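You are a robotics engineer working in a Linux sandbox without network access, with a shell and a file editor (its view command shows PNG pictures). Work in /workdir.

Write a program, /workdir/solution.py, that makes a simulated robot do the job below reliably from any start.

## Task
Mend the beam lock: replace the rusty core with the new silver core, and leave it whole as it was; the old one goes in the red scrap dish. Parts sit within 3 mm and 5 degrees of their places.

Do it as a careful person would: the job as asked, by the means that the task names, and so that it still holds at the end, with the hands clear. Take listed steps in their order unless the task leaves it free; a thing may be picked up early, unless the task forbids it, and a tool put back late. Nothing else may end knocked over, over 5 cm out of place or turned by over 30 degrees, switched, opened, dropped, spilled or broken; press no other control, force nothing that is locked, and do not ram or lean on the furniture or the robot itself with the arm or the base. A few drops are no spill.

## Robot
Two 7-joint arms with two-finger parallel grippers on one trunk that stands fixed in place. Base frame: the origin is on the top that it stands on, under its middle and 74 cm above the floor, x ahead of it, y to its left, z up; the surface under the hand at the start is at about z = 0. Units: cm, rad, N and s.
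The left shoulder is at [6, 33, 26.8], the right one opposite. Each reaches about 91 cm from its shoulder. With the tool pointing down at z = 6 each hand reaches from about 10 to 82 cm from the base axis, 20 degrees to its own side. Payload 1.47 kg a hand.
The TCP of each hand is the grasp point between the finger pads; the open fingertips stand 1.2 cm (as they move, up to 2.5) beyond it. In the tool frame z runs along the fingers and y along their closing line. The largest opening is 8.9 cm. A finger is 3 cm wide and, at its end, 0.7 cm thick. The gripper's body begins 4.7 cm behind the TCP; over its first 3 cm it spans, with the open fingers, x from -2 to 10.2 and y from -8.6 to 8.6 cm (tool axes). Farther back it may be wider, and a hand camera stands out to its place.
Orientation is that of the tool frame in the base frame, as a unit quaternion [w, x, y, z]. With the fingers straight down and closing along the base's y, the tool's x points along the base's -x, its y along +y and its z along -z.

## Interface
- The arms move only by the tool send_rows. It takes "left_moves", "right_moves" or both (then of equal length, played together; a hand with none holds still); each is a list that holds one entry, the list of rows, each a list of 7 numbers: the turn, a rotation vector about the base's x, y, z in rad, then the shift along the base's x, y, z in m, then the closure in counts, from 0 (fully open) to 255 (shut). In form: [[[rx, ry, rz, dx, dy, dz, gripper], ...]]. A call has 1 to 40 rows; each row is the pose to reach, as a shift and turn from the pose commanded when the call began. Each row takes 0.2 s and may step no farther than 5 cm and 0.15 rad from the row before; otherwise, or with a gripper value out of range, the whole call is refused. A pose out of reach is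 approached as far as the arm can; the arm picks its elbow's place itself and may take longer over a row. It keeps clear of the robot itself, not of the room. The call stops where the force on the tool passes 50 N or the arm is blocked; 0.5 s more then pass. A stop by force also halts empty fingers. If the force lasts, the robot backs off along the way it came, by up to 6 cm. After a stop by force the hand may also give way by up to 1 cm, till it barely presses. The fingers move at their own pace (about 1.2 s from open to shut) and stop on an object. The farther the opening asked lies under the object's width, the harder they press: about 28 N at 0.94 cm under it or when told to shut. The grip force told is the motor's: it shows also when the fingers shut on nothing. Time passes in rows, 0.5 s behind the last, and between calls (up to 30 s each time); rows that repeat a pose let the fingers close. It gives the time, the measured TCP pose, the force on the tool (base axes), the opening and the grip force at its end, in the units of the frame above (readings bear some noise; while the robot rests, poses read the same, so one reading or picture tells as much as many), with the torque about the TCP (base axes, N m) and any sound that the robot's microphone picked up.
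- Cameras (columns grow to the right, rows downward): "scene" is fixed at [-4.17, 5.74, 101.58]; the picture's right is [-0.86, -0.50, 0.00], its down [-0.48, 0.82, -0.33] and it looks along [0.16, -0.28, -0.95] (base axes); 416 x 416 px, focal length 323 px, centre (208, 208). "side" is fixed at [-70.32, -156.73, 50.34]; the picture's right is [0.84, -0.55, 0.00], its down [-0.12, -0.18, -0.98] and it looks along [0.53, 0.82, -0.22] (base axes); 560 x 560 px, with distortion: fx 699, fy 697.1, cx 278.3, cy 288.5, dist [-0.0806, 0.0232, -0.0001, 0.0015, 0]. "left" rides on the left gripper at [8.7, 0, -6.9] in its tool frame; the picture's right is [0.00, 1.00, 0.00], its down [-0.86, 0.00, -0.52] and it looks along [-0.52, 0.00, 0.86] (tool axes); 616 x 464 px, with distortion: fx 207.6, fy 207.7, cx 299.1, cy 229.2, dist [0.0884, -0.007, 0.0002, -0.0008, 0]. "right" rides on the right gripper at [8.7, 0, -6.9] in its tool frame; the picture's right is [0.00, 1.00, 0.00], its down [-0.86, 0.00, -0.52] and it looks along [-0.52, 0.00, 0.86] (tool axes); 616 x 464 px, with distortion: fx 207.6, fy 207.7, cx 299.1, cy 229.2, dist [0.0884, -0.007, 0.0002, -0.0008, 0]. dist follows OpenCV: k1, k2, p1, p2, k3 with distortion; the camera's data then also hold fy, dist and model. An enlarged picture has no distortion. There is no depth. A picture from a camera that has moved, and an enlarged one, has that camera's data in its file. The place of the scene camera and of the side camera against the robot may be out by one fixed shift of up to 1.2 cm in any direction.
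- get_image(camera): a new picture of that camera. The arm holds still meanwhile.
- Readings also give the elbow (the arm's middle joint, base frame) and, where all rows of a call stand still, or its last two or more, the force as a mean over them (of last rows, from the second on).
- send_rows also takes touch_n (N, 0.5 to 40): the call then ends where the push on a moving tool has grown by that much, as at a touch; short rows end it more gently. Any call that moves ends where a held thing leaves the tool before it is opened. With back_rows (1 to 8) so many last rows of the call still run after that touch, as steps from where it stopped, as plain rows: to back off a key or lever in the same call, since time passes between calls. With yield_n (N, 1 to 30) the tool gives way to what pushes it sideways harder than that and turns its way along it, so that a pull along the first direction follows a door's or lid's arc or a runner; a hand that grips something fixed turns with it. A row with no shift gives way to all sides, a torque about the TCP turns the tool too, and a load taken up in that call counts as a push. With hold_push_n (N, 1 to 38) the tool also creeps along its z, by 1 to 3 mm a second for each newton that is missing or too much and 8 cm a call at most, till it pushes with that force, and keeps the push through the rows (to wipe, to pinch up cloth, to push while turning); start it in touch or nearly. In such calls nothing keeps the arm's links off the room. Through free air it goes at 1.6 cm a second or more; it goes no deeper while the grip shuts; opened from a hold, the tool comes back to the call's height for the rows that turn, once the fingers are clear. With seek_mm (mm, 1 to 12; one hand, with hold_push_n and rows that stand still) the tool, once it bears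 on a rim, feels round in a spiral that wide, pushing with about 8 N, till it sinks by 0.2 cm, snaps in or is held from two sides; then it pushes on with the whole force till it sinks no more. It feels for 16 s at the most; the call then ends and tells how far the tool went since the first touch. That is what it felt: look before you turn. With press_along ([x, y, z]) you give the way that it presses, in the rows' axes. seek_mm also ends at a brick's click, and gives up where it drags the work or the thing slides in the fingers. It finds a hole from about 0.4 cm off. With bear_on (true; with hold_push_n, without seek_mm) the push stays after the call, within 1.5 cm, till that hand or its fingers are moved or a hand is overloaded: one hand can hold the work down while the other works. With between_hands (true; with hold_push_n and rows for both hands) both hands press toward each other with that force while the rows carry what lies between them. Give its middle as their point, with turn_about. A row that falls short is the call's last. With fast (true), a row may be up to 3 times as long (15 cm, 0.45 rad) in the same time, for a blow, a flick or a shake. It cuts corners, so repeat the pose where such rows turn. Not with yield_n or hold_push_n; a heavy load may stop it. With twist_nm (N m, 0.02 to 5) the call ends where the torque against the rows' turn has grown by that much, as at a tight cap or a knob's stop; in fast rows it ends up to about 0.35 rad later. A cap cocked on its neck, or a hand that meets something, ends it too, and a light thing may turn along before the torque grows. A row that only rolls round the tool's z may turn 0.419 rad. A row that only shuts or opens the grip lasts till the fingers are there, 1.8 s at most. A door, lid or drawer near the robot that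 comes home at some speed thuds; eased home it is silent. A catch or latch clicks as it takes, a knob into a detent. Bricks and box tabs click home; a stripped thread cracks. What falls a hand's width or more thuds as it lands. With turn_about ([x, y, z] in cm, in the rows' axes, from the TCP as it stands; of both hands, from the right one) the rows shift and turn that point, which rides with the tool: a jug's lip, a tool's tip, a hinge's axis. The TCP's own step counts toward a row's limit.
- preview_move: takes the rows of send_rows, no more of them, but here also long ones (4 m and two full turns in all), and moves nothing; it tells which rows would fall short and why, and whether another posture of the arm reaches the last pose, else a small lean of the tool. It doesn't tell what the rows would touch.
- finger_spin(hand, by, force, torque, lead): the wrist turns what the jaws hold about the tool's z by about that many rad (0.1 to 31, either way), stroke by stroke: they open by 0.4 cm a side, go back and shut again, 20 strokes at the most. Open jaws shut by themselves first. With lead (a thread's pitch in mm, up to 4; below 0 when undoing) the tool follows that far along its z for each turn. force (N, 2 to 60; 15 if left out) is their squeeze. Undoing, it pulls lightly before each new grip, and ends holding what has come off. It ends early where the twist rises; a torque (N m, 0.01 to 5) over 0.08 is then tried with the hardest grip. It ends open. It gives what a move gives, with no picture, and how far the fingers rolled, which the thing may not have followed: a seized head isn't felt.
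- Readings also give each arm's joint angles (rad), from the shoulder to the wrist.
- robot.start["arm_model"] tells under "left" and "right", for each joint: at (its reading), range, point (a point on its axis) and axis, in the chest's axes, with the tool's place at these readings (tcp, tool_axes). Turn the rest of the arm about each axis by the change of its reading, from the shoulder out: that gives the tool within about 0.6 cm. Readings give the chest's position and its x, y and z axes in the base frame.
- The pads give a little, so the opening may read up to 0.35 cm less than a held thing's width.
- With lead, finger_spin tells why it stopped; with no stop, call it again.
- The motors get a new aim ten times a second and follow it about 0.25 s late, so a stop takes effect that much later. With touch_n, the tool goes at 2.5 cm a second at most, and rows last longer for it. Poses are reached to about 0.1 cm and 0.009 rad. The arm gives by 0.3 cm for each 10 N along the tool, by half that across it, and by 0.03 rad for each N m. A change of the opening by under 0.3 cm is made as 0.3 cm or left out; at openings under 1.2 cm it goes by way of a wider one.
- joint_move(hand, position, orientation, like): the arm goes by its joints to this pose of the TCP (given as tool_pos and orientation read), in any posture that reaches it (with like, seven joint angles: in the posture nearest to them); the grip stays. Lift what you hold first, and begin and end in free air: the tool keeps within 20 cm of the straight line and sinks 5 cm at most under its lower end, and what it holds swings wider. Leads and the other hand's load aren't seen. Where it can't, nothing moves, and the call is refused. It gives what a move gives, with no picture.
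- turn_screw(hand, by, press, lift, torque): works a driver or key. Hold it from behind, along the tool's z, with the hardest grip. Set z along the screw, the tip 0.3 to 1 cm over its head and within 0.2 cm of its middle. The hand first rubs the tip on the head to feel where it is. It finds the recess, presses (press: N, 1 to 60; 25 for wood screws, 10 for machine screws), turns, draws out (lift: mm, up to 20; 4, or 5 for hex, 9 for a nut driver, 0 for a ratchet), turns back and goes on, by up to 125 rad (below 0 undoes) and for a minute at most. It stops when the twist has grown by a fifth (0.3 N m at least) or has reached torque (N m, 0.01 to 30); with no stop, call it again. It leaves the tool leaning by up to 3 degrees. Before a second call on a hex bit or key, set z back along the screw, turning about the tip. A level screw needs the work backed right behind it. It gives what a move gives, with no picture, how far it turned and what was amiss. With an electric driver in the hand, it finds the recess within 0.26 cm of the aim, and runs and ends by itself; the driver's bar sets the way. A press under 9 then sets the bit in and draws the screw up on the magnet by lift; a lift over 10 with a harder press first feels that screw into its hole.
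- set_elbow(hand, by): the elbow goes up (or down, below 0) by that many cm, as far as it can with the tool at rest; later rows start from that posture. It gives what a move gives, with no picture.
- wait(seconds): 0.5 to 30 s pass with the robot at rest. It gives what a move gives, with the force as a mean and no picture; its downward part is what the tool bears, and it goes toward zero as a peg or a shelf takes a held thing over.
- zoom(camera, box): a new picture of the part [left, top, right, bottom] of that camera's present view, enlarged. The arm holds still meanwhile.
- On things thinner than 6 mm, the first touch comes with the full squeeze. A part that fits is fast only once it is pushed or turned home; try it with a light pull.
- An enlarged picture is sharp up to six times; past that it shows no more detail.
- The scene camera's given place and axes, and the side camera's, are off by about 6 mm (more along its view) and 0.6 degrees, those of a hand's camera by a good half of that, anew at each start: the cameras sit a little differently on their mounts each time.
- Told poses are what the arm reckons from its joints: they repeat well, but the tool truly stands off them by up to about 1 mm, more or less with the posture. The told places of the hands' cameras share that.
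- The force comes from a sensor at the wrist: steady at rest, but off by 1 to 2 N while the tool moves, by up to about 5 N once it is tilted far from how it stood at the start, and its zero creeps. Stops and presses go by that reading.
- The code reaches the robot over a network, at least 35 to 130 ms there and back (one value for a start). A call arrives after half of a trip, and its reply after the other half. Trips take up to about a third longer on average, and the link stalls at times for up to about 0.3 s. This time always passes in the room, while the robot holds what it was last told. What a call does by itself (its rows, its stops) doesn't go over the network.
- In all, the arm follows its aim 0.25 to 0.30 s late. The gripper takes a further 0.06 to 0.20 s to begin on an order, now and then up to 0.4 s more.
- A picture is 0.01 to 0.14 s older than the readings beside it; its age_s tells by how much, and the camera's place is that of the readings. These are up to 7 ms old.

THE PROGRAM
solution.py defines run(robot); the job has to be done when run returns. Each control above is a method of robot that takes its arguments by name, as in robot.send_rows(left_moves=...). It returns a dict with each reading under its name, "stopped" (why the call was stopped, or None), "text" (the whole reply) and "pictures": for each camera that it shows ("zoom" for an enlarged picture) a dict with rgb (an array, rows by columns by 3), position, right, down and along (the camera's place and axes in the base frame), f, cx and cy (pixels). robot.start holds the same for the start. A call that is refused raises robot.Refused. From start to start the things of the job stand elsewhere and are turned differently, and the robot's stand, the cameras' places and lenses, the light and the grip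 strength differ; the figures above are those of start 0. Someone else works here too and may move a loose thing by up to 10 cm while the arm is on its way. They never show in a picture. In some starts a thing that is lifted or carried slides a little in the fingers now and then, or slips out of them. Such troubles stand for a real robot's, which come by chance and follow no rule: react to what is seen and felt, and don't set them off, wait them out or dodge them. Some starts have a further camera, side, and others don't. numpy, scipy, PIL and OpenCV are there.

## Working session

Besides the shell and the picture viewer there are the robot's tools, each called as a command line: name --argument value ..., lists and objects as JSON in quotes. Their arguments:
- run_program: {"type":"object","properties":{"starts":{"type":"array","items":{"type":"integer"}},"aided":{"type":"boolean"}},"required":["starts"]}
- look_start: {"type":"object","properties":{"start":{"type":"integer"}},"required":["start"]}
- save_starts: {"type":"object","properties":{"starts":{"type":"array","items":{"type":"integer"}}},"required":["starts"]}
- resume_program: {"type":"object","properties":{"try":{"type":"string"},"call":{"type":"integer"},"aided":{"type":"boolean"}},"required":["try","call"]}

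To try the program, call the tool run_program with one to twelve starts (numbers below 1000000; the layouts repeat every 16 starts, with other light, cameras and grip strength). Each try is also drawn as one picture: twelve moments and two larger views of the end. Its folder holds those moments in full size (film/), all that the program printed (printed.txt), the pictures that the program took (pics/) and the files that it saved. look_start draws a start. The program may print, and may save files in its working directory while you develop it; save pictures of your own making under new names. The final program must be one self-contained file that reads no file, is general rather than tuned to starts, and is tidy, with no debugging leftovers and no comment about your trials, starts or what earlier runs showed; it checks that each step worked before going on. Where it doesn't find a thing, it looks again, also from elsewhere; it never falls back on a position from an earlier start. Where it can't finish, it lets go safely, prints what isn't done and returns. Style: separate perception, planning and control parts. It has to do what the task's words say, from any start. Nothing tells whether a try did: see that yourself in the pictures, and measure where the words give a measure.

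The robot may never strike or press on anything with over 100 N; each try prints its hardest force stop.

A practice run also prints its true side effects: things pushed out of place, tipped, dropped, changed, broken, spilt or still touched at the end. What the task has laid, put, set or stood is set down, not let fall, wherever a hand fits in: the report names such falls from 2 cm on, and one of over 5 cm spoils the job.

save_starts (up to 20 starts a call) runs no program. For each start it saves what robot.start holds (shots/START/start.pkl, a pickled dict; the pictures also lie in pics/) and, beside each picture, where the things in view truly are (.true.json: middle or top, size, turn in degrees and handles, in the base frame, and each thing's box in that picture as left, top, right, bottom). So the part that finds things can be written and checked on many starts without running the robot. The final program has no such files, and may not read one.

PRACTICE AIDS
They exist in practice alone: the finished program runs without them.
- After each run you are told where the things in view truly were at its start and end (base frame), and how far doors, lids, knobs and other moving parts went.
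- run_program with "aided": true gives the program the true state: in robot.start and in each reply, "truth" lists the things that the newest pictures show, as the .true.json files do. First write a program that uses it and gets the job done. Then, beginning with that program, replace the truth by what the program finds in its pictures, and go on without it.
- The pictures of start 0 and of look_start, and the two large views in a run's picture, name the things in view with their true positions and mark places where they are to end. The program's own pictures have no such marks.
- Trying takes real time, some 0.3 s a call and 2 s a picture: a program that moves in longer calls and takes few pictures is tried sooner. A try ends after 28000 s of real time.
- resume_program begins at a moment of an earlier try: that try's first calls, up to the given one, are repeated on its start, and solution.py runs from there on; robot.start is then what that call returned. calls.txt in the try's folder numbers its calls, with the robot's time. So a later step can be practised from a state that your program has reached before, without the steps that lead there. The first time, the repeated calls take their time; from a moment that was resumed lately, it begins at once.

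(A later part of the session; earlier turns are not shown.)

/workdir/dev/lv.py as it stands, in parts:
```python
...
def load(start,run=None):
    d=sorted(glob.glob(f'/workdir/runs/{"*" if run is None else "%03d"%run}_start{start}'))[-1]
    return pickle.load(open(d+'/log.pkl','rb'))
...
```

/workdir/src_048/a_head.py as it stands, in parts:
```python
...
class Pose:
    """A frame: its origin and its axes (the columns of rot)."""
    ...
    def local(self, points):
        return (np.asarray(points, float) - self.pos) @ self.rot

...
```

```bash
cd /workdir; sed -n 280,372p src/c_plan.py
```

```text
        for pose in (pose for one, pose in self.dead_ends if one == side and poses):
            distance, angle = poses[0].gap(pose)
            if distance < 9 and poses[0].rot[:, 2] @ pose.rot[:, 2] > 0.97:
                merit = np.minimum(merit, 0.5) - (0.35 if angle < 0.3 else 0.2)
        return joints, np.where(merit > -0.2, merit, -1)

    def worth(self, side, joints, poses, later, opening, other):
        """How well postures serve for some poses and, less weighty, for going on to later ones."""
        joints, now = self.rate(side, joints, poses, opening, other)
        then = self.rate(side, joints, later, opening, other)[1]
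        return np.where(now > -1, np.minimum(now, 0.5) + 0.1 * now + 0.6 * np.clip(then, -0.2, 0.4), -1)

    def starts(self, side, poses, opening, other=None):
        """Postures at the first pose from which the arm can go through all poses, and their merits."""
        joints, merit = self.rate(side, self.arms[side].postures(poses[-1], 0.1), poses[::-1], opening, other)
        return joints[merit > -1], merit[merit > -1]

    def choices(self, side, poses, later, opening, near, other):
        """Such postures with their worth; first those that are good, natural and near to a given one."""
        joints = self.starts(side, poses, opening, other)[0]
        worth = self.worth(side, joints, poses, later, opening, other)
        order = np.argsort(np.abs(joints) @ [0, 0.1, 0, 0, 0.1, 0, 0] + 0.04 * np.linalg.norm(joints - near, axis=1) - worth)
        return joints[order], worth[order]

    def merit(self, side, poses, opening):
        """How well an arm reaches some poses: 1 with ease, under 0 not at all."""
        return self.starts(side, poses, opening)[1].max(initial=-1)

    def ease(self, hand, poses):
        """How well an arm reaches some poses, above all without a change of its posture: 1 at the best."""
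        direct = self.rate(hand.side, hand.joints[None], poses, hand.opening, None)[1][0]
        merit = direct if direct > 0.5 else self.merit(hand.side, poses, hand.opening)
        return min(merit, 0.5) + np.clip(direct, -0.2, 0.5)

    def glides(self, side, joints, begin, end, opening, other, load):
        """Clear ways for the tool from one pose to another, the low and short ones first, with their last postures."""
        arm, turn = self.arms[side], rotvec(end.rot @ begin.rot.T)
        angle = np.linalg.norm(turn)
        turns = [turn, turn * (1 - 2 * np.pi / angle)] if angle > 1 else [turn]
        for turn, bow, rise in itertools.product(turns, (0, 5, 10), (0, 3, 7, 12)):
            way, postures = arch(begin, end, turn, bow, rise), [np.array([joints])]
            for pose in way:
                there, freedom = arm.follow(postures[-1], pose)
                if freedom[0] < 2 or arm.slack(there)[0] < 0.05:
                    break
                postures.append(there)
            else:
                gaps = self.clearance(side, np.vstack(postures[1:]), opening, other, load)
                places = np.array([pose.pos for pose in way])
                # An end may be tighter than the way has to be; the margin grows with the distance from it.
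                margin = np.min([gaps[k] - 0.3 + 0.15 * np.linalg.norm(places - places[k], axis=1) for k in (0, -1)], 0)
                if np.all(gaps > np.minimum(margin, 2.0)):
                    yield way, postures[-1]

    def path(self, side, begin, end, opening, other, load, leash, berth):
        """Postures from begin to end with straight stretches between them that give all things a berth.

        The tool keeps to the box between its two ends, widened by the leash."""
        arm, ends = self.arms[side], np.array([begin, end])
        at_ends = self.clearance(side, ends, opening, other, load)
        low, high = arm.tcp(ends).min(0) - leash * np.array([0.5, 1.5, 1]), arm.tcp(ends).max(0) + leash * np.array([1, 1.5, 1])

        def clear(a, b):
            joints = np.linspace(a, b, 2 + int(np.abs(b - a).max() / 0.04))
            places = arm.tcp(joints)
            margin = np.min([np.minimum(gap - 0.4 + 6 * np.linalg.norm(joints - posture, axis=1), berth)
                             for gap, posture in zip(at_ends, ends)], 0)
            return (np.all((low < places) & (places < high))
                    and np.all(self.clearance(side, joints, opening, other, load) > margin))

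        def grow(tree, toward):
            branch = min(tree, key=lambda way: np.linalg.norm(way[-1] - toward))
            aim = branch[-1] + (toward - branch[-1]) * min(1, 0.8 / np.linalg.norm(toward - branch[-1]))
            aim = arm.draw_in(aim, low + 2, high - 2)
            if np.linalg.norm(aim - branch[-1]) > 0.05 and clear(branch[-1], aim):
                tree.append(branch + [aim])
                return aim

        if clear(begin, end):
            return [begin, end]
        trees = [[[begin]], [[end]]]
        for attempt in range(700):
            grown, waiting = trees[attempt % 2], trees[1 - attempt % 2]
            spread = 0.3 + attempt / 300
            aim = grow(grown, begin + self.random.random() * (end - begin) + self.random.normal(0, spread, 7))
            for _ in range(0 if aim is None else 4):
                partner = min(waiting, key=lambda way: np.linalg.norm(way[-1] - aim))
                if clear(aim, partner[-1]):
                    way = grown[-1] + partner[::-1]
                    return self.shorten(way[::-1] if attempt % 2 else way, clear)
                if grow(waiting, aim) is None:
                    break
        return None
```

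```bash
cd /workdir; cat src/e_job.py
```

```text
# =============================================================================
# The job
# =============================================================================

class Job:
    MOST_MISHAPS = 14
    SURVEY_HEIGHT = 37.0
    SURVEY_PLACES = [(25, -12), (25, 12), (25, -42), (25, 42), (30, -27), (30, 27), (30, 0)]

    # Where to try for a hole, along the tool's x and y; along x the camera is less sure of the part's place.
    POKES = 0.14 * np.array([[0, 0], [1, 0], [-1, 0], [0, 1], [0, -1], [2, 0], [-2, 0], [1, 1], [-1, -1],
                             [1, -1], [-1, 1], [3, 0], [-3, 0], [0, 2], [0, -2]])
    LEANS = (0.09, -0.09, 0.18, -0.18)

    def __init__(self, robot):
        self.scene = Scene()
        self.room = Room(self.scene)
        self.planner = Planner(robot.start, self.room)
        self.eyes = Eyes(robot, self.scene)
        self.rig = Rig(robot, self.planner)
        self.hands = self.rig.hands
        self.mishaps = 0        # in the present step
        self.memories = []      # how the table looked before the work: hand, posture, pose, views
        self.first_points = []  # of the parts as they were then

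    def steps(self):
        scene = self.scene
        return [("find the lock, the stand, the dish and the new core", self.survey),
                ("take the key out", lambda: self.park(scene.key)),
                ("take the ring pin out", lambda: self.park(scene.pin)),
                ("take the plate off", lambda: self.park(scene.plate)),
                ("put the rusty core in the scrap dish", self.scrap),
                ("fit the new core", lambda: self.fit(scene.new_core)),
                ("fit the plate", lambda: self.fit(scene.plate)),
                ("fit the ring pin", lambda: self.fit(scene.pin)),
                ("fit the key", lambda: self.fit(scene.key)),
                ("take the hands away", self.withdraw)]

    def do(self):
        """Does the steps in their order. Gives the names of those that aren't done, and why."""
        steps = self.steps()
        for k, (name, step) in enumerate(steps):
            log(name)
            try:
                self.attempt(step)
            except (Failure, self.rig.robot.Refused, ValueError) as trouble:
                self.give_up()
                return [name for name, _ in steps[k:]], trouble
        return [], None

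    def give_up(self):
        """Sets down what the hands hold and takes them away, as far as that can be done."""
        for step in [functools.partial(self.let_go, hand) for hand in self.hands.values()] + [self.withdraw]:
            with contextlib.suppress(Failure, self.rig.robot.Refused):
                self.attempt(step)

    def attempt(self, step):
        """Does a step. After a mishap it begins anew, from where things then are."""
        self.planner.dead_ends.clear()
        self.planner.misses.clear()
        self.mishaps = 0
        while True:
            try:
                return step()
            except (Failure, self.rig.robot.Refused) as trouble:
                log('  TROUBLE', trouble)
                self.mishaps += 4 if isinstance(trouble, Missing) else 1
                if self.mishaps > self.MOST_MISHAPS:
                    raise

    # ---- looking

    def survey(self):
        scene = self.scene
        for hand in self.hands.values():
            self.room.widen(hand.arm.balls(hand.joints, hand.opening)[0], 5)
            if hand.pose.pos[2] < self.SURVEY_HEIGHT:
                hand.slide((self.SURVEY_HEIGHT - hand.pose.pos[2]) * UP, 3)
        fixtures = [scene.lock, scene.leaflet, scene.stand, scene.dish]
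        for place in self.SURVEY_PLACES:
            x, y = place + self.planner.random.normal(0, 3, 2) * bool(self.mishaps)
            missing = [thing for thing in fixtures if thing.pose is None]
            hand = self.hands["left" if place[1] > 0 else "right"]
            if hand.side not in self.eyes.mounts or (missing and y + 15 < self.room.high[1]):
                hand.travel([Pose([x, y, self.SURVEY_HEIGHT], DOWN)])
                if hand.side not in self.eyes.mounts:
                    self.calibrate(hand)
                for thing in missing:
                    if self.eyes.discover(hand, thing, np.array([x, y, 0]), 28) and thing is scene.lock:
                        self.room.widen(thing.pose.pos, 60)
        for thing in fixtures:
            if thing.pose is None:
                raise Failure(f"the {thing.name} isn't seen")
        self.find(scene.new_core, scene.stand.pose.pos)
        self.remember()

    def remember(self):
        """Takes pictures of the whole table, by which to tell later where something has fallen."""
        self.first_points, self.memories = self.scene.parts_points(), []
        for hand, aside in zip(self.hands.values(), (22, -22)):
            hand.set_opening(0)
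            with contextlib.suppress(NoWay):
                hand.travel([Pose([25, self.scene.lock.pose.pos[1] + aside, self.SURVEY_HEIGHT], DOWN).turned(Y, 0.25)])
                self.memories.append((hand, hand.joints, hand.pose, self.eyes.overview(hand)))

    def changes(self, near):
        """Takes those pictures again. Gives the places where something new shows."""
        pairs = []
        for hand, joints, pose, views in self.memories:
            hand.set_opening(0)
            hand.other.rest()
            if hand.go_by_joints(joints):
                hand.settle(pose)
                pairs += zip(views, self.eyes.overview(hand))
        return self.eyes.changes(pairs, self.first_points + self.scene.parts_points(), near)

    def calibrate(self, hand):
        """Shows a camera its own fingers, against another background if the first won't do."""
        level = hand.aim
        for lean in (0, 0.35):
            hand.move(level.turned(Y, lean))
            sights = []
            for opening in (7.5, 4.5, 1.5):
                hand.set_opening(opening)
                sights += self.eyes.finger_sights(hand)
            hand.set_opening(7.5)
            hand.move(level)
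            if self.eyes.calibrate(hand.side, sights):
                return
        raise Failure(f"the {hand.side} camera doesn't make out its fingers")

    def look_down(self, point, height):
        """Takes a camera over a point; one on a hand that holds something is used as it is. Gives that hand."""
        for left in (2, 1, 0):
            hand, tool = self.planner.lookout(point, height, [hand for hand in self.hands.values() if hand.part]
                                              or self.hands.values())
            if not hand.part:
                hand.set_opening(7.5)
            with contextlib.suppress(NoWay if left else ()):
                hand.travel([tool])
                return hand

    def find(self, thing, near):
        """Looks for a thing in one place after another."""
        for point, height, radius, least in self.looks(thing, near):
            aside = self.planner.random.normal(0, radius / 4, 3) * (self.mishaps > 1)   # so that no look repeats one
            with contextlib.suppress(NoWay):
                if self.sight(self.look_down(point + aside, height), thing, point, radius, least):
                    return
        raise Missing(f"the {thing.name} isn't seen")

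    def looks(self, thing, near):
        """Where to look: around a point, where the table has changed, and all over the table.

        Each look has its point, its height, its radius and the support from which a suspect is examined."""
        yield near, 26, 12, Eyes.LIKELY
        if isinstance(thing, Part) and self.memories:
            for point in self.changes(near)[:5]:
                yield point, point[2] + 20, 6, Eyes.POSSIBLE
        middle = self.scene.lock.pose.pos[1]
        elsewhere = [np.array([x, middle + aside, 0]) for x in (20, 40, 58) for aside in (0, -24, 24, -46, 46)]
        for point in sorted(elsewhere, key=lambda point: np.linalg.norm(point - near) + point[0] / 2):
            yield point, 33, 15, Eyes.LIKELY

    def sight(self, hand, thing, point, radius, least=Eyes.LIKELY):
        """Looks for a thing within a radius of a point, and from near at what may be it. Tells whether it is there."""
        if not isinstance(thing, Part):
            return self.eyes.discover(hand, thing, point * [1, 1, 0], radius)
        suspects = self.eyes.suspects(hand, thing, point * [1, 1, 0], radius)
        if suspects and suspects[0][1] > Eyes.CERTAIN and self.scene.lies_free(thing, suspects[0][0]):
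            thing.put(suspects[0][0])
            return True
        for _ in range(2):
            if not suspects or suspects[0][1] < least:
                break
            spot = suspects[0][0](thing.spot)
            here = [pose for pose, _ in suspects if np.linalg.norm((pose(thing.spot) - spot)[:2]) < 3]
            if self.examine(thing, here[:3]):
                return True
            suspects = [entry for entry in suspects if entry[0] not in here]
        return False

    def examine(self, part, guesses):
        """Looks from two sides at a place where a part may lie. Tells whether it does."""
        middle = guesses[0]([0, 0, part.length / 2])
        hand = self.look_down(middle, max(middle[2] + 13, 17))
        views = [self.eyes.view(hand, middle, 1.5 * part.size, [part])]
        hand.travel([self.planner.second_look(hand, middle)])
        views.append(self.eyes.view(hand, middle, 1.5 * part.size, [part]))
        return self.eyes.resolve(hand, views, part, guesses)

    def recover(self, part):
        """Finds a part that has gone missing: in a socket near where it last was, or lying about."""
        if self.mishaps > 1:        # the lock may have been pushed
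            self.check(self.look_down(self.scene.lock.pose.pos, 19), self.scene.lock)
        for socket in filter(None, (part.home, part.berth)):
            seat = socket.base.pose @ socket.seats[0]
            if np.linalg.norm((seat.pos - part.trace)[:2]) < 3:
                hand = self.look_down(seat.pos, 19)
                self.eyes.locate(hand, socket.base)
                if (self.eyes.measure_seat(hand, part, socket, socket.seats[0], Eyes.SURE)
                        or self.examine(part, [seat.shifted(socket.depth / 2 * UP)])):
                    return
        self.find(part, part.trace)

    def check(self, hand, thing, at=None):
        """Measures a thing from near. If it isn't there, finds it and has the step begin anew."""
        if not self.eyes.locate(hand, thing, at):
            if isinstance(thing, Part):
                thing.lose()
            else:
                self.find(thing, thing.pose.pos)
            raise Failure(f"the {thing.name} is not where it was")

    # ---- the steps

    def park(self, part):
        """Takes a part off the lock and puts it in its hole in the stand, or on the table."""
        if part.pose is None:
            self.recover(part)
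        if part.base is self.scene.stand or (part.base is None and part.pose.pos[2] < 2):
            return
        seats = [part.berth.base.pose @ seat for seat in part.berth.seats] if part.berth else []
        seats = [seat for seat in seats if self.planner.reaches(part, seat)]
        hand = self.fetch(part, seats, False)
        if seats and hand.hold is Hold.HEAD:
            self.insert(hand, part.berth)
        else:
            self.lay_aside(hand)

    def scrap(self):
        part, dish = self.scene.old_core, self.scene.dish

        def in_dish():
            return np.all(np.abs(dish.pose.local(part.pose(part.spot))) < [6.3, 4.8, 3.5])

        if part.pose is None:
            self.recover(part)
        if part.base is None and in_dish() and not (part.fallen and self.mishaps < self.MOST_MISHAPS / 2):
            return
        places = [Pose([x, y, 0.4], spin(UP, yaw)) for x, y in ((0, 0), (-2, -1), (2, 1), (2, -1), (-2, 1))
                  for yaw in np.arange(4) * np.pi / 2]
        hand = self.fetch(part, [dish.pose @ place for place in places[:4]], False)
        tools = [Pose(place.pos + 5 * UP, place.rot @ hand.slant) for place in places]
        tool = tools[self.carry(hand, [dish.pose @ tool for tool in tools], 8)]
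        self.check(hand, dish)
        self.set_down(hand, dish.pose @ tool, 0.4)
        self.check(self.look_down(dish.pose.pos, 19), dish)
        if not in_dish():
            raise Failure(f"the {part.name} lies beside the dish")

    def fit(self, part):
        socket = part.home
        hand = self.fetch(part, [socket.base.pose @ seat for seat in socket.seats], True)
        self.insert(hand, socket)

    def withdraw(self):
        for hand in self.hands.values():
            hand.rest()

    def let_go(self, hand):
        if hand.part:
            self.lay_aside(hand)

    # ---- taking

    def fetch(self, part, targets, by_its_head):
        """Gets a part into a hand; where it can't be taken as it is needed, lays it elsewhere first. Gives that hand."""
        for _ in range(12):
            if part.pose is None:
                self.recover(part)
            elif part.base in self.hands.values():
                if part.base.hold is Hold.HEAD or not by_its_head:
                    return part.base
                if part.base.hold is Hold.END:
                    self.hand_over(part)
                else:
                    self.lay_aside(part.base)
            elif grip := part.upright and self.planner.top_grip(part, targets):
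                self.take(part, *grip)
            elif part.base:
                raise Failure(f"no hand reaches the {part.name}")
            else:
                self.pick_up(part, by_its_head)
        raise Failure(f"the {part.name} can't be taken as it is needed")

    def take(self, part, side, grip, later):
        """Takes an upright part by its head, and draws it out."""
        hand, base = self.hands[side], part.base
        hand.set_opening(part.width + (1.5 if base else SPARE_OPENING))
        hand.travel(approach(self.planner.tool_at(part, grip)), later)
        if base is self.scene.stand:
            self.check(hand, base, part.local(2 * UP))
            self.confirm(hand, part, part.berth)
        else:
            self.check(hand, base or part)
        self.close_on(hand, part, self.planner.tool_at(part, grip), Hold.HEAD)
        self.rig.sounds, zero = "", hand.force  # dev
        hand.move(hand.aim @ Pose([0, 0, -1.2]), 0.15)
        log('  pulled', part.name, hand.side, hand.force - zero, self.rig.sounds)
        hand.slide((HOVER - 1.2) * UP)
        if base is self.scene.stand:
            self.eyes.measure_hold(hand, sure_of_height=True)

    def pick_up(self, part, to_hand_over):
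        """Takes a part that lies about, or shoves it out of a spot that is too tight for that."""
        plan = self.planner.loose_grip(part, to_hand_over)
        if plan.rank < -0.9:
            plan = max(plan, self.planner.shove(part), key=lambda plan: plan.rank)
        if not plan.side:
            raise Failure(f"no hand gets at the {part.name}")
        hand, before = self.hands[plan.side], part.pose
        hand.set_opening(max(plan.opening, 2.2))
        hand.travel(plan.poses)
        self.check(hand, part)
        distance, angle = before.gap(part.pose)
        if distance > 0.8 or angle > 0.25:      # then the plan is made anew
            return
        moved = Pose(part.middle, spin(UP, rotvec(part.pose.rot @ before.rot.T)[2])) @ Pose(-before([0, 0, part.length / 2]))
        tools = [moved @ pose for pose in plan.poses[1:]]
        log('  pick', plan.side, round(plan.rank, 2), (tools[0].pos - part.middle)[:2], 'skew', tools[0].rot[:, 1] @ part.pose.rot[:, 2], 'lean', tools[0].rot[2, 2], plan.opening, plan.hold)
        hand.set_opening(plan.opening)
        if plan.hold:
            self.close_on(hand, part, tools[0], plan.hold)
            hand.slide(HOVER * UP)
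        else:
            self.shove(hand, part, *tools)

    def shove(self, hand, part, begin, end):
        self.planner.misses.append(begin)
        hand.settle(begin.shifted(3 * UP))
        if hand.move(begin, 0.25, touch_n=5):
            hand.move(end, 0.3, touch_n=6)
        log('   shoved', hand.pose.pos - begin.pos, hand.pose.pos - end.pos)
        hand.move(hand.pose.shifted(HOVER * UP))
        part.lose()

    def close_on(self, hand, part, tool, hold):
        opening = hand.opening
        if hold is Hold.BODY:
            least, most = part.thinnest - 0.1, opening - 0.3
        else:
            width = part.stem_width(tool.rot[:, 1]) if hold is Hold.END else part.width
            least, most = 0.86 * width - 0.06, 1.14 * width + 0.06
        hand.settle(tool @ Pose([0, 0, -3]))
        thin = hold is not Hold.HEAD and part.width < 1      # then the fingertips feel for the ground
        hand.move(tool.shifted(-0.35 * thin * UP), 0.3, touch_n=5)
        log('   closing', hand.pose.pos - tool.pos, hand.stopped)
        if hand.stopped and hand.pose.pos[2] < tool.pos[2] + 0.3:
            hand.move(hand.pose.shifted(0.04 * UP))
        if hand.stopped or not hand.grasp(part, hold, least, most):
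            hand.set_opening(opening)
            hand.move(tool @ Pose([0, 0, -HOVER]))
            self.planner.misses.append(tool)
            if not part.base:
                self.check(hand, part)
            raise Failure(f"the fingers missed the {part.name}")
        log('   width', hand.opening)

    def hand_over(self, part):
        """The hand that holds a part by its end holds it out, and the other takes it by its head."""
        giver = part.base
        taker, opening = giver.other, part.width + 1.3
        giver.travel([self.planner.offer(giver)])
        taker.set_opening(opening)
        tool = self.planner.head_grip(part, giver.pose)
        taker.travel([tool @ Pose([0, 0, -5]), tool], beside_other=True)
        giver.hold = Hold.BODY      # if this fails, the part is to be set down and taken anew
        if not self.eyes.measure_offer(taker, part):
            raise Failure(f"the {part.name} isn't seen in the {giver.side} hand")
        tool = self.planner.head_grip(part, giver.pose, tool)
        taker.settle(tool @ Pose([0, 0, -2.5]))
        if not (taker.move(tool, 0.3, touch_n=6) and taker.grasp(part, Hold.HEAD, part.width - 0.15, part.width + 0.15)):
            taker.set_opening(opening)
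            taker.move(tool @ Pose([0, 0, -5]))
            raise Failure(f"the {taker.side} hand missed the {part.name}")
        log('  both', giver.force, taker.force)
        giver.release(giver.width + 1.5)
        giver.move(giver.aim @ Pose([0, 0, -7]))
        taker.move(taker.aim @ Pose([0, 0, -2]))
        self.eyes.measure_hold(taker, sure_of_height=True)

    # ---- putting

    def carry(self, hand, tools, height):
        """Takes the held part to a height over one of some poses, the first ones rather than the last. Gives its index.

        If the arm gets to none, the part is laid aside, where the other hand can take it."""
        for _ in range(3):
            best = np.argmax([self.planner.ease(hand, approach(tool)) - 0.1 * np.linalg.norm(tool.pos - tools[0].pos)
                              for tool in tools])
            with contextlib.suppress(NoWay):
                hand.travel(approach(tools[best], height))
                return best
        part = hand.part
        self.lay_aside(hand)
        raise Failure(f"the {hand.side} arm can't take the {part.name} to its place")

    def lay_aside(self, hand):
        """Sets the held part down on a bare spot of the table."""
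        part = hand.part
        tool = self.planner.bare_spot(hand, part.size)
        hand.travel(approach(tool, 9))
        patch = plumb(tool, (tool @ part.local)([0, 0, part.length / 2])).shifted(-tool.pos[2] * UP)
        if not self.eyes.is_bare(hand, patch, [0.8 * part.size, 3.2]):
            self.room.fixed.append(box(patch.pos, [2, 2, 2]))
            raise Failure("the spot on the table is taken")
        self.set_down(hand, tool, 0)

    def set_down(self, hand, tool, ground):
        """Lowers the held part at a pose of the tool until it touches the ground, lets go and sees where it lies."""
        part = hand.part
        tips = [[x, 0, fingertip(hand.opening)] for x in (-1.3, 1.3)]
        lowest = tool(np.vstack([part.local(part.shape.points), tips]))[:, 2].min()
        tool = tool.shifted((ground - lowest) * UP)
        if hand.move(tool.shifted(1.8 * UP), 0.5, touch_n=5):
            hand.move(tool.shifted(-1.0 * UP), 0.1, touch_n=4)
        log('  set down', part.name, hand.pose.pos - tool.pos)
        if hand.pose.pos[2] > tool.pos[2] + 1.6 + 0.3 * self.mishaps:      # the part may have slid down in the fingers
            hand.move(tool.shifted(HOVER * UP))
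            raise Failure(f"something is in the way of the {part.name}")
        hand.move(hand.pose.shifted(0.03 * UP))
        hand.release(hand.width + 1.2)
        hand.slide((HOVER + 3) * UP)
        hand.set_opening(7.5)
        part.lose()
        if not self.sight(hand, part, part.trace, 5):
            raise Failure(f"the {part.name} isn't seen where it was set down")

    def insert(self, hand, socket):
        """Puts the held part into a socket, and sees that it sits there."""
        part, base = hand.part, socket.base
        seat = socket.seats[self.carry(hand, [base.pose @ seat @ part.local.inverse() for seat in socket.seats],
                                       socket.depth + 4.5)]
        self.check(hand, base, seat(socket.depth * UP))
        if not self.eyes.measure_hold(hand, sure_of_height=False):
            self.eyes.measure_hold(hand, sure_of_height=True)
        zero, self.rig.sounds = hand.force, ""
        floor = self.enter(hand, base.pose @ seat, socket.depth).pos[2] - 0.7
        snaps = socket is part.home
        if snaps:
            hand.press(18, zero, floor)
        if part.round and not self.rig.snapped:
            self.find_keyway(hand, zero, floor)
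        hand.release(part.width + 1.3)
        part.put(seat, base)
        hand.aim = hand.pose
        hand.slide(3.4 * UP)
        if snaps and not self.rig.snapped:
            self.press_home(hand, part)
        hand.move(plumb(hand.aim, hand.aim.pos).shifted(3 * UP))
        hand.set_opening(part.width + 2)
        self.check(hand, base, seat(socket.depth * UP))
        self.confirm(hand, part, socket)
        if snaps:
            distance, angle = seat.gap(part.local)
            log('  seated', distance, angle, self.rig.sounds)
            if not self.rig.snapped or distance > 0.4 or angle > 0.15:
                raise Failure(f"the {part.name} isn't home")
            part.put(seat, base)

    def confirm(self, hand, part, socket):
        seat = min(socket.seats, key=lambda seat: seat.gap(part.local)[1])
        if not self.eyes.measure_seat(hand, part, socket, seat, Eyes.LIKELY):
            part.lose()
            raise Failure(f"the {part.name} isn't in the {socket.base.name}")

    def enter(self, hand, seat, depth):
        """Lowers the held part into a hole. Gives the tool's pose at the seat.

        Where the part meets the rim, it is tried around there; where it jams part way, at other leans."""
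        part, pokes, gauged, jammed = hand.part, [(aside, 0) for aside in self.POKES], False, False
        while pokes:
            aside, lean = pokes.pop(0)
            tool = seat @ Pose(part.local.pos, spin(Y, lean) @ part.local.rot).inverse() @ Pose([*aside, 0])
            hand.settle(tool.shifted((depth + (0.5 if gauged else 1.0)) * UP), 0.05)
            touched = hand.feel_down(tool.pos[2] - 0.8)
            short = hand.pose.pos[2] - tool.pos[2]
            log('  insert', part.name, len(pokes), aside, lean, short, self.rig.sounds)
            if touched and short < depth / 2:
                return tool
            hand.slide((depth + 0.8 - min(short, depth)) * UP, 0.3)
            if not touched:
                break
            if not jammed and short < depth - 0.5:
                pokes, jammed = [(aside, lean) for lean in self.LEANS] + pokes, True
            elif not gauged and short > depth - 0.2:    # the rim tells how far the part sticks out of the fingers
                part.local = part.local.shifted(min(short - depth, 1) * UP)
                hand.slide(3 * UP)
                self.eyes.measure_hold(hand, sure_of_height=True)
                pokes, gauged, jammed = [(aside, 0) for aside in self.POKES], True, False
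        hand.slide(4 * UP)
        hand.hold = Hold.BODY       # it is to be set down and taken anew
        raise Failure(f"the {part.name} doesn't find its hole")

    def find_keyway(self, hand, zero, floor):
        """Turns a core to and fro under a light push until its lugs catch in their slots, then pushes again."""
        first, axis = hand.pose.shifted(-0.15 * UP), Pose(hand.part.pose.pos)
        for angles in (np.arange(0, 0.2, 0.02), np.arange(0.18, -0.2, -0.02), np.arange(-0.18, 0.01, 0.02)):
            if not hand.play([nudged(first, axis, [0, 0, 0, 0, 0, angle]) for angle in angles], twist_nm=0.1):
                hand.move(nudged(hand.aim, axis, [0, 0, 0, 0, 0, 2 * (angles[0] - angles[1])]))
                break
        log('   twisted', rotvec(hand.pose.rot @ first.rot.T), hand.pose.pos - first.pos)
        hand.press(18, zero, floor)

    def press_home(self, hand, part):
        """Presses on top of a part with the fingertips; on the plate, to either side of the core."""
        opening = 1.6 if part is self.scene.plate else 0
        top = part.pose((part.length + fingertip(opening)) * UP)
        top = plumb(Pose(top, hand.aim.rot), top)
        hand.set_opening(opening)
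        hand.settle(top.shifted(1.5 * UP))
        zero = hand.force
        if hand.feel_down(top.pos[2] - 0.6):
            hand.press(38, zero, top.pos[2] - 0.6)
        hand.move(top.shifted(3 * UP))


def run(robot):
    undone, trouble = Job(robot).do()
    if undone:
        print(f"Stopped because {trouble}. Not done: {'; '.join(undone)}.")
    else:
        print("The new core is in the lock, the lock is whole again, and the rusty core is in the scrap dish.")
```

```bash
cd /workdir; cat src/d_control.py; cat dev/lv.py; cat dev/hook.py
```

```text
# =============================================================================
# Control
# =============================================================================

class Lost(Failure):
    """The held part has left the fingers."""


class Struck(Failure):
    """A travelling arm has met something."""


class NoWay(Failure):
    """An arm can't get to a pose."""


class Missing(Failure):
    """A search of the whole table has been in vain."""


class Rig:
    """The robot: passes calls on and keeps both hands' readings fresh."""

    def __init__(self, robot, planner):
        self.robot, self.planner = robot, planner
        self.hands = {side: Hand(self, side) for side in SIDES}
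        self.sounds = ""

    @property
    def snapped(self):
        return "snap" in self.sounds

    def call(self, control, **arguments):
        reply = getattr(self.robot, control)(**arguments)
        for hand in self.hands.values():
            hand.read(reply)
        self.sounds += str(reply.get("heard") or "")
        return reply

    def check_holds(self, reply):
        for hand in self.hands.values():
            hand.check_hold(str(reply["stopped"]))


class Hand:
    """One arm with its gripper."""

    # Over longer steps, a joint move may end in another posture than the one asked for.
    JOINT_STEPS = np.array([0.4, 0.4, 0.4, 0.4, 0.45, 0.4, 1.0])
    # Leashes and berths for joint paths: a held part is kept low and near, and things far, as well as can be.
    LEASHES = [(8, 3), (12, 3), (18, 3), (100, 3), (100, 1.2)]

    def __init__(self, rig, side):
        self.rig, self.side = rig, side
        self.arm = rig.planner.arms[side]
        self.read(rig.robot.start)
        self.aim = self.pose        # the pose last commanded
        self.closure = 255 * (1 - min(self.opening / FULL_OPENING, 1))
        self.part, self.hold = None, None       # what it holds, and how
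        self.width, self.slant = None, DOWN     # the opening on that, and the tool's axes for setting it down
        self.stopped = None

    @property
    def other(self):
        return self.rig.hands[other_side(self.side)]

    def read(self, reply):
        if self.side + "_tool_pos" in reply:
            w, x, y, z = reply[self.side + "_orientation"]
            self.pose = Pose(reply[self.side + "_tool_pos"], Rotation.from_quat([x, y, z, w]).as_matrix())
            self.force = np.array(reply[self.side + "_force"], float)
            self.opening = reply[self.side + "_grip_width"]
            self.joints = np.array(reply[self.side + "_joint angles"], float)

    def check_hold(self, stop):
        if self.part and (self.opening < 0.1 or ("left the tool" in stop and self.other.side + " hand" not in stop)):
            part, self.part = self.part, None
            if part.base is self:
                part.lose()
                part.fallen = True
                raise Lost(f"the {part.name} left the fingers")

    # ---- straight moves

    def rows(self, poses):
        return [[*map(float, np.r_[rotvec(pose.rot @ self.aim.rot.T), (pose.pos - self.aim.pos) / 100, self.closure])]
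                for pose in poses]

    def play(self, poses, **options):
        """Goes through some poses, a row each. Tells whether it got to the last without a stop."""
        reply = self.rig.call("send_rows", **{self.side + "_moves": [self.rows(poses)]}, **options)
        arrived = not reply["stopped"] and not any("out of reach" in key for key in reply)
        self.aim, self.stopped = poses[-1] if arrived else self.pose, reply["stopped"]
        if not arrived and not options: log('   rows', reply["stopped"], [k for k in reply if 'reach' in k])
        self.rig.check_holds(reply)
        return arrived

    def move(self, pose, step=1.5, rest=0, **options):
        """Goes straight to a pose, in steps of a length, and rests there for some rows."""
        shift, turn = pose.pos - self.aim.pos, rotvec(pose.rot @ self.aim.rot.T)
        count = int(np.clip(np.ceil(max(np.linalg.norm(shift) / step, np.linalg.norm(turn) / 0.1)), 1, 37))
        return self.play([Pose(self.aim.pos + share * shift, spin(turn, share) @ self.aim.rot)
                          for share in np.arange(1, count) / count] + [pose] * (1 + rest), **options)

    def slide(self, by, step=1.0, **options):
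        return self.move(self.aim.shifted(by), step, **options)

    def settle(self, pose, within=0.07):
        """In free air: goes to a pose and corrects until the readings agree."""
        self.move(pose, rest=1)
        for _ in range(3):
            distance, angle = self.pose.gap(pose)
            if distance < within and angle < 0.012:
                break
            if distance > 0.25 or angle > 0.02:
                self.aim = self.pose
                self.move(pose, rest=1)
            else:
                self.move(self.aim.shifted(0.6 * (pose.pos - self.pose.pos)), rest=1)
        if self.pose.gap(pose)[0] > 0.4 or self.pose.gap(pose)[1] > 0.04:
            raise Failure(f"the {self.side} hand can't reach its pose")

    # ---- the fingers

    def set_opening(self, opening):
        closure = float(np.clip(255 * (1 - opening / FULL_OPENING), 0, 255))
        if closure != self.closure:
            self.closure = closure
            self.move(self.aim, rest=2)

    def grasp(self, part, hold, least, most):
        """Shuts on a part. Tells whether the fingers stopped at a width that it has."""
        self.set_opening(0)
        if not least < self.opening < most:
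            log('   grasp', self.opening, least, most)
            return False
        local = self.aim.inverse() @ part.pose
        if hold is not Hold.BODY:       # the pads bring the part's axis into their middle plane
            axis = local.rot[:, 2]
            squared = Rotation.from_rotvec(np.cross(axis, unit(axis * [1, 0, 1]))).as_matrix()
            local = Pose(local.pos * [1, 0, 1], squared @ local.rot)
        part.put(local, self)
        self.slant = self.rig.planner.slant(part, hold, self.aim)
        part.fallen = False
        self.part, self.hold, self.width = part, hold, self.opening
        return True

    def release(self, opening):
        if self.part and self.part.base is self:
            self.part.put(self.part.pose)
        self.part = None
        self.set_opening(opening)

    # ---- moves in contact

    def press(self, limit, zero, floor):
        """Pushes down in small steps, easing off side loads, until a force limit or a height.

        What has snapped in is pushed on to its stop, with less force."""
        load = self.force - zero
        for _ in range(45):
            snapped = self.rig.snapped
            if self.pose.pos[2] < floor:
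                break
            self.slide([0.02 * load[0], 0.02 * load[1], -0.1])
            load = self.force - zero
            if load[2] > (min(limit, 11) if snapped else limit):
                break
        log('   press', load, self.pose.pos[2] - floor, self.rig.sounds)
        self.move(self.pose)

    def feel_down(self, floor):
        """Goes down gently until the tool bears on something. Tells whether it does above a height."""
        zero = self.force
        if self.slide((floor - self.aim.pos[2]) * UP, 0.1, touch_n=4):
            return False
        log('   touch', self.force - zero, self.pose.pos[2] - floor)
        self.press(5, zero, floor)
        return True

    # ---- long moves

    @property
    def load(self):
        """Balls that cover the held part, in the tool frame."""
        return [[*self.part.local(ball[:3]), ball[3]] for ball in self.part.balls] if self.part else []

    def travel(self, poses, later=(), beside_other=False):
        """Goes to the first pose, in a posture from which the others are in reach, and later ones if it can be."""
        planner = self.rig.planner
        if not beside_other:
            self.other.rest()
        other = (self.other.joints, self.other.opening)
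        postures, worths = planner.choices(self.side, poses, later, self.opening, self.joints, other)

        def serves(joints, best):
            worth = planner.worth(self.side, joints, poses, later, self.opening, other)[0]
            return worth > max(best - (0.45 if self.part else 0.2), min(best - 0.1, 0.3))

        def arrived(best):
            return serves(self.joints[None], best) and "every row is in reach" in self.preview(poses)

        if len(postures):
            ways = planner.glides(self.side, self.joints, self.aim, poses[0], self.opening, other, self.load)
            way = next((way for way, joints in itertools.islice(ways, 3) if serves(joints, worths[0])), None)
            if way and self.glide(way) and arrived(worths[0]):
                return self.settle(poses[0], 0.2)
            if way: log('   glide no good', self.side, len(way))
        tried = []
        if len(postures) and worths[0] < 0.6 and "no clear posture" in self.preview(poses):
            log('   no posture', worths[0])
            postures = []
        for joints, worth in zip(postures, worths):
            if len(tried) < 5 and all(np.abs(joints - old).max() > 0.5 for old in tried):
                tried.append(joints)
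                log('   by joints', self.side, self.part and self.part.name, self.joints, joints, worth)
                if self.go_by_joints(joints) and arrived(worth):
                    return self.settle(poses[0], 0.2)
        planner.dead_ends.append((self.side, poses[-1]))
        raise NoWay(f"the {self.side} arm finds no way to {np.round(poses[-1].pos)}")

    def glide(self, way):
        """Takes the tool along a way. Tells whether the arm could follow it."""
        for k in range(0, len(way), 20):
            if not self.play(way[k:k + 20]):
                if self.met_something:
                    nearest = min(range(1, len(way)), key=lambda j: way[j].gap(self.pose)[0])
                    self.give_way(way[nearest].pos - way[nearest - 1].pos)
                return False
        return True

    @property
    def met_something(self):
        """Whether the last move was stopped by a thing, and not by the robot's care for itself."""
        return bool(self.stopped) and " near " not in self.stopped and "left the tool" not in self.stopped

    def give_way(self, motion):
        """Backs off from something that stopped the arm, and keeps clear of that place from now on."""
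        ahead, place = unit(motion - 1e-3 * UP), self.pose.pos
        self.rig.planner.room.fixed.append(box(place + 3 * ahead, [1, 1, 1]))
        self.slide(-5 * ahead, touch_n=10)
        raise Struck(f"the {self.side} arm met something at {np.round(place)}")

    def preview(self, poses):
        return self.rig.call("preview_move", **{self.side + "_moves": [self.rows(poses)]})["text"]

    def rest(self):
        goal = np.r_[Planner.REST[:6], self.joints[6]]
        if np.abs(self.joints - goal).max() > 0.3 and not self.go_by_joints(goal):
            raise Failure(f"the {self.side} arm can't get out of the way")

    def go_by_joints(self, goal):
        """Takes the tool to where a posture has it; plans anew where the arm strays from the path."""
        for _ in range(4):
            ways = (self.rig.planner.path(self.side, self.joints, goal, self.opening,
                                          (self.other.joints, self.other.opening), self.load, leash, berth)
                    for leash, berth in (self.LEASHES if self.part else self.LEASHES[-2:]))
            way = next(filter(None, ways), None)
            if way is None:
                return False
            steps = [joints for a, b in zip(way, way[1:])
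                     for joints in np.linspace(a, b, 2 + int(np.abs((b - a) / self.JOINT_STEPS).max()))[1:]]
            before = self.joints
            if all(self.step_by_joints(joints) for joints in steps) or np.abs(self.joints - before).max() < 0.05:
                break
        distance, angle = self.pose.gap(self.arm.tool(goal))
        return distance < 1 and angle < 0.05

    def step_by_joints(self, joints):
        pose, before = self.arm.tool(joints), self.pose
        x, y, z, w = Rotation.from_matrix(pose.rot).as_quat().tolist()
        try:
            reply = self.rig.call("joint_move", hand=self.side, position=pose.pos.tolist(),
                                  orientation=[w, x, y, z], like=joints.tolist())
        except self.rig.robot.Refused:
            log('   refused', self.joints, joints)
            return False
        self.aim, self.stopped = self.pose if reply["stopped"] else pose, reply["stopped"]
        if reply["stopped"] or np.abs(self.joints - joints).max() > 0.3: log('   jm', reply["stopped"], self.joints - joints)
        self.rig.check_holds(reply)
        if self.met_something:
            self.give_way(pose.pos - before.pos)
        return not self.stopped and np.abs(self.joints - joints).max() < 0.5
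import sys,time,pickle,glob; sys.path.insert(0,'/workdir/dev')
for f in('a_head','b1_shapes','b2_models','b3_scene','c_plan'): exec(open(f'/workdir/src/{f}.py').read())
np.set_printoptions(precision=2,suppress=True,linewidth=170)
def log(*a):
    if "slot" in a[0]: print(round(a[1],2),end=" ")
def note(*a): pass
NAMES={'beam lock':'carrier beam','stand':'core stand','scrap dish':'red scrap dish','leaflet':'beam lock leaflet','key':'blue key','ring pin':'ring pin','plate':'retaining plate','rusty core':'rusty core','new core':'new silver core'}
def load(start,run=None):
    d=sorted(glob.glob(f'/workdir/runs/{"*" if run is None else "%03d"%run}_start{start}'))[-1]
    return pickle.load(open(d+'/log.pkl','rb'))
class H:
    def __init__(s,side,pose,opening,joints): s.side,s.pose,s.opening,s.joints,s.part=side,Pose(*pose),opening,joints,None
def state(r):
    """scene and hand as they were"""
    sc=Scene(); hands={k:H(k,*v) for k,v in r['hands'].items()}
    for h in hands.values(): h.other=hands[other_side(h.side)]
    by={t.name:t for t in sc.things}; by.update(hands)
    for t in sc.things:
        if t.name in r['scene']:
            p,b=r['scene'][t.name]; t.put(Pose(*p),by.get(b))
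            if b in hands: hands[b].part=t
    return sc,hands[r['side']],by
def picture(r): return {'rgb':cv2.imdecode(r['png'],1),'f':r['f'],'cx':r['centre'][0],'cy':r['centre'][1]}
class Replay(Eyes):
    """Eyes that see only logged pictures (crops of them for closer views)."""
    def __init__(s,L,i):
        s.r=L[i]; s.scene,s.hand,s.by=state(s.r); s.cam=Pose(*s.r['camera']); s.mounts={s.hand.side:s.hand.pose.inverse()@s.cam}
        s.pool=[r for r in L if r['side']==s.r['side'] and Pose(*r['camera']).gap(s.cam)[0]<0.03 and Pose(*r['camera']).gap(s.cam)[1]<0.003]; s.seen=[]
    def picture(s,hand,point,radius):
        seen=s.cam.local(point); want=min(308*seen[2]/radius,1246); best=None
        for r in s.pool:
            px=seen[:2]/seen[2]*r['f']+r['centre']; m=min(px.min(),*([616,464]-px))/r['f']*seen[2]
            k=(min(m/radius,0.4),-abs(np.log(r['f']/want)))
            if best is None or k>best[0]: best=(k,r,px)
        _,r,px=best; p=picture(r); z=want/r['f']
        if z>1.25:
            o=np.clip(px*z-[308,232],0,np.array([616,464])*(z-1))
            p=dict(rgb=cv2.warpAffine(p['rgb'],np.array([[z,0,-o[0]],[0,z,-o[1]]]),(616,464),flags=cv2.INTER_CUBIC),f=want,cx=p['cx']*z-o[0],cy=p['cy']*z-o[1])
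        return p,hand.pose
def view(r):
    e=Replay([r],0); e.picture=lambda *a:(picture(r),e.hand.pose)
    return e.view(e.hand,r['point'],r['radius'],[e.by[n] for n in r['subjects']])
def lev(r,name,z=0):
    t=r['truth'][NAMES[name]]; return Pose.level(*t['centre'][:2],z,np.radians(t['yaw']))
def draw(v,shape,im=None,col=(255,0,0),n=3000):
    im=v.rgb.copy() if im is None else im
    for x in v.project(v.edges(shape,n,2)[0]): im[int(round(x[1])),int(round(x[0]))]=col
    return im
def shape_of(n):
    sc=Scene(); t=next(t for t in sc.things if t.name==n['name'])
    return sum((p.shape.at(p.seat) for p in sc.things if p.name in n['fitted']),t.shape)
def crop(v,point,half,im=None):
    im=v.rgb if im is None else im; c=v.project(point); z=232/(half*v.scale(point))
    return cv2.warpAffine(im,np.array([[z,0,308-z*c[0]],[0,z,232-z*c[1]]]),(616,464),flags=cv2.INTER_CUBIC)
def sheet(items,cols=3,w=616,out='/workdir/dev/m.png'):
    ims=[]
    for t,im in items:
        im=cv2.resize(im,(w,int(w*464/616)),interpolation=cv2.INTER_AREA if w<im.shape[1] else cv2.INTER_CUBIC).copy(); cv2.putText(im,t,(4,14),0,0.5,(255,255,0),1); ims.append(im)
    while len(ims)%cols: ims.append(np.zeros_like(ims[0]))
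    cv2.imwrite(out,np.vstack([np.hstack(ims[i:i+cols]) for i in range(0,len(ims),cols)])[...,::-1])
def pic(L,i,over=True):
    r=L[i]; v=view(r); ns=[n for n in r['notes'] if n['pose'] is not None]
    if not(ns and over): return str(i),v.rgb
    n=max(ns,key=lambda n:n['support'])
    return f"{i} {n['tag']} {n['name']} {n['support']:.2f}",draw(v,shape_of(n).at(Pose(*n['pose'])))
if __name__=='__main__':
    items=[]
    for a in sys.argv[1:]:
        if a.endswith(':'): s=a[:-1]; L=load(s)
        else: t,im=pic(L,int(a.rstrip('n')),not a.endswith('n')); items.append((s+':'+t,im))
    sheet(items,min(3,len(items)) if len(items)!=4 else 2,616 if len(items)<5 else 520)


import pickle,time
np.set_printoptions(precision=2,suppress=True,linewidth=160)
OUT=open('log.txt','w');REPL=open('replies.txt','w')
def log(*a): print(*[round(float(x),2) if isinstance(x,(float,np.floating)) else x for x in a],file=OUT,flush=True)
LOG=[];TRUTH={};CALLS=[0]
NAMES={'beam lock':'carrier beam','stand':'core stand','scrap dish':'red scrap dish','leaflet':'beam lock leaflet','key':'blue key','ring pin':'ring pin','plate':'retaining plate','rusty core':'rusty core','new core':'new silver core'}
def pp(p): return None if p is None else (p.pos,p.rot)
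def note(tag,hand,thing,view,pose,support):
    t=TRUTH.get(NAMES[thing.name]); e=''
    if t and pose is not None:
        c=pose([0,0,thing.length/2]) if isinstance(thing,Part) else pose([0,9.65,0]) if thing.name=='leaflet' else pose.pos
        e=f"err {(c-t['centre'])[:3 if isinstance(thing,Part) else 2]} yaw {(np.degrees(pose.yaw)-t['yaw']+180)%360-180:.1f} tilt {np.degrees(np.arccos(min(1,pose.rot[2,2]))):.1f}/{t['tilt']}"
    log(f'   [{view.index}]',tag,hand.side[0],thing.name,support,e)
    LOG[view.index]['notes'].append(dict(tag=tag,name=thing.name,pose=pp(pose),support=support,fitted=[p.name for p in JOB[0].scene.things if p.base is thing is JOB[0].scene.lock]))
_view=Eyes.view
def view(s,hand,point,radius,subjects=()):
    v=_view(s,hand,point,radius,subjects); v.index=len(LOG); known=s.scene.known()
    LOG.append(dict(side=hand.side,png=cv2.imencode('.png',v.rgb)[1],f=v.focal,centre=v.centre,camera=pp(v.camera),point=np.array(point),radius=radius,subjects=[t.name for t in subjects],
      scene={t.name:(pp(t.local),t.base and (getattr(t.base,'name',None) or t.base.side)) for t in known},hands={h.side:(pp(h.pose),h.opening,h.joints) for h in (hand,hand.other)},truth=dict(TRUTH),notes=[],call=CALLS[0]))
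    return v
Eyes.view=view
JOB=[]
_init=Job.__init__
def init(s,robot): _init(s,robot); JOB.append(s)
Job.__init__=init
class Spy:
    def __init__(s,r): s._r=r; s.start=r.start; s.Refused=r.Refused
    def __getattr__(s,n):
        def f(**k):
            CALLS[0]+=1
            o=getattr(s._r,n)(**k)
            REPL.write(f"{CALLS[0]} {n} t={o.get('t')} "+' '.join(f"{q}={o[q]}" for q in o if q not in('text','pictures','truth','t') and not q.startswith('chest') and 'elbow' not in q and o[q] is not None and (not q.startswith(('left_','right_')) or any(q.split('_')[0] in str(z) for z in list(k)+[k.get('hand')])))+'\n')
            if o.get('stopped') and 'touch' not in str(o['stopped']): log('   STOP',CALLS[0],n,o['stopped'])
            for t in o.get('truth') or []: TRUTH[t['name']]=t
            return o
        return f
def finish():
    pickle.dump(LOG,open('log.pkl','wb')); OUT.close(); REPL.close()
    print(''.join(l for l in open('log.txt') if 'TROUBLE' in l)[:600],'cpu',round(time.process_time()))
_run=run
def run(robot):
    try: _run(Spy(robot))
    finally: finish()
```

```bash
cd /workdir/dev; cat > z1.py <<'E'
from lv import *
L=load(23)
for i,r in enumerate(L):
    cam=Pose(*r['camera']); s=cam.local(np.array([3,0,3.]))
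    if s[2]>1:
        px=s[:2]/s[2]*r['f']+r['centre']
        if 0<px[0]<616 and 0<px[1]<464: print(i,r['side'],cam.pos,round(r['f']),px,r['point'],r['radius'])
E
python z1.py; ls ../shots | head -40; cat ../src/b3_scene.py | sed -n 1,140p
```

```text
15 left [18.59  7.65 46.14] 564 [433.45 125.99] [  8.   -10.78   0.  ] 24
83 left [18.52  7.6  46.13] 561 [431.31 125.05] [  8.   -10.78   0.  ] 24
91 left [10.95 -9.01 27.8 ] 952 [403.32 283.8 ] [ 5.35 -0.69  0.  ] 9.2
92 left [10.95 -9.01 27.8 ] 1260 [452.11 326.29] [ 5.95 -1.29  0.3 ] 5.6
0
1
10
11
12
13
14
15
2
3
4
5
6
7
8
9


# =============================================================================
# Perception: the things of the job, and where they are
# =============================================================================

def box(middle, half, frame=Pose()):
    return frame @ Pose(middle), np.array(half, float)


def lying(height, slope, roll=0.0):
    """The pose of a part on its side, with its tip at a height and its head toward +x."""
    return Pose([0, 0, height], spin(Y, np.pi / 2 - slope) @ spin(UP, np.pi / 2 + roll))


def from_above(height, yaw):
    """The two ways for the tool to take an upright part, in the part's frame."""
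    return [Pose([0, 0, height], spin(UP, yaw + half_turn) @ DOWN) for half_turn in (0, np.pi)]


@dataclass(eq=False)
class Thing:
    name: str
    shape: Shape                # seen from near
    boxes: list                 # what the arms keep clear of
    size: float                 # the radius of the part of it that is looked at
    spot: tuple                 # the middle of that part
    outline: Shape = None       # seen from afar, where that differs
    colour: object = None       # a test of (red, green, blue) that holds around its spot
    tint: object = None         # a mix of the logs of (red, green, blue) in which it stands out when it lies about
    yaws: tuple = (0, 2 * np.pi)    # how it may be turned
    base: object = None         # the thing or hand that carries it
    local: Pose = None          # its pose there, or in the room; None while it isn't known
    trace: np.ndarray = None    # where it was when it went missing

    @property
    def pose(self):
        return self.base.pose @ self.local if self.base else self.local

    def put(self, pose, base=None):
        self.base, self.local = base, pose

    def lose(self):
        self.trace = self.pose.pos
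        self.put(None)


@dataclass(eq=False)
class Socket:
    """A hole that takes a part."""
    base: Thing
    seats: list                 # the part's poses in it
    depth: float                # how far the part goes in
    lean: float = 0             # how far it may lean there


@dataclass(eq=False)
class Part(Thing):
    """A part of the lock. Its frame has its origin at its lower end, and z up when it is fitted."""
    length: float = 0
    width: float = 0            # between the pads
    grips: list = ()
    home: Socket = None         # in the lock
    berth: Socket = None        # in the stand
    rests: list = ()            # how it may lie on level ground
    stem: float = None          # up to where it may be held while the other hand takes its head
    play: tuple = ()            # how far it may turn in the fingers, about the tool's axes
    in_grip: Shape = None       # seen from a hand that is set to take its head, where that differs
    round: bool = False         # whether its head can be gripped from all sides
    fallen: bool = False        # whether it lies where it fell, and not where it was set down

    @property
    def middle(self):
        return self.pose([0, 0, self.length / 2])

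    @property
    def upright(self):
        return self.pose.rot[2, 2] > 0.88

    @property
    def upside_down(self):
        return self.pose.rot[2, 2] < -0.97

    @property
    def stands(self):
        """Whether it can stand upright on the table."""
        return any(rest.rot[2, 2] > 0.99 for rest in self.rests)

    def on_table(self, pose):
        """Whether it rests on the bare table at a pose."""
        return any(abs(abs(rest.rot[2, 2]) - abs(pose.rot[2, 2])) < 0.07
                   and abs(rest([0, 0, self.length / 2])[2] - pose([0, 0, self.length / 2])[2]) < 0.2
                   and (self.stem or abs(pose.rot[2, 2]) > 0.995) for rest in self.rests)

    def stem_width(self, direction):
        """Its width along a direction in the room, where it is held for the other hand."""
        points = self.shape.points
        return np.ptp(self.pose(points[points[:, 2] < self.stem]) @ direction) if self.stem else self.width

    @property
    def thinnest(self):
        """The least width at which the fingers can have a hold on it."""
        return min(self.width, self.stem_width(self.pose.rot[:, 0]) if self.stem else self.length)

    @property
    def balls(self):
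        return [[*point, 0.5] for point in self.shape.points[::40]]


def either_way(*place):
    return [Pose(place), Pose(place).turned(UP, np.pi)]


class Scene:
    """What is known of the things on the table."""

    def __init__(self):
        self.lock = lock = Thing(
            "beam lock", HOUSING_SHAPE,
            [box([0, 0, 3.3], [19.8, 5.5, 1.3]), box([0, 0, 2.5], [19.8, 4.8, 1.5]), box([0, 0, 2.48], [19.8, 3.7, 2.48]),
             box([0, 0, 6], [2.8, 4.7, 1.7])]
            + [box([0, 0, -0.6], [3.1, 2.3, 0.6], Pose([14.5, 2.5 * s, 6.2], spin(X, 0.46 * s))) for s in (-1, 1)],
            6.0, (0, 0, 8), BEAM_SHAPE)
        self.stand = stand = Thing(
            "stand", STAND_SHAPE, [box([0, 0, 0.45], [6.5, 5.5, 0.45])]
            + [box([x, y, top / 2], [a, b, top / 2]) for a, b, top, x, y in STAND_BLOCKS], 8.5, (0, 1, 0.9),
            colour=lambda r, g, b: (r > 1.25 * b) & (r * b < 1.2 * g * g))
        self.dish = Thing(
            "scrap dish", DISH_SHAPE, [box([0, 0, 0.2], [6.5, 5, 0.2])]
            + [box([6.3 * s, 0, 1.5], [0.2, 5, 1.5]) for s in (-1, 1)]
            + [box([0, 4.8 * s, 1.5], [6.5, 0.2, 1.5]) for s in (-1, 1)], 9.5, (0, 0, 1.5),
            colour=lambda r, g, b: (r > 1.3 * g) & (r * b > 1.2 * g * g))
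        self.leaflet = Thing(
            "leaflet", LEAFLET_SHAPE, [box([0, 3, 15], [21, 3, 15.5], SHEET), box([0, 12, 4], [21, 8, 4])],
            24.0, (0, 2, 4), yaws=(-2.6, -0.5))
        self.key = Part(
            "key", KEY_SHAPE, [box([0, 0, 2.65], [1.2, 0.5, 2.65])], 4.0, (0, 0, 4.1),
            colour=lambda r, g, b: b > 1.26 * g, length=5.3, width=0.6, grips=from_above(5.55, 0),
            home=Socket(lock, [Pose([0, 0, 6.15])], 2.35), berth=Socket(stand, either_way(3.4, -2, 0.9), 1.4, 0.2),
            rests=[lying(0.3, 0), lying(1.18, 0, np.pi / 2)], stem=2.2, play=(0.015, 0.05, 0.01))
```

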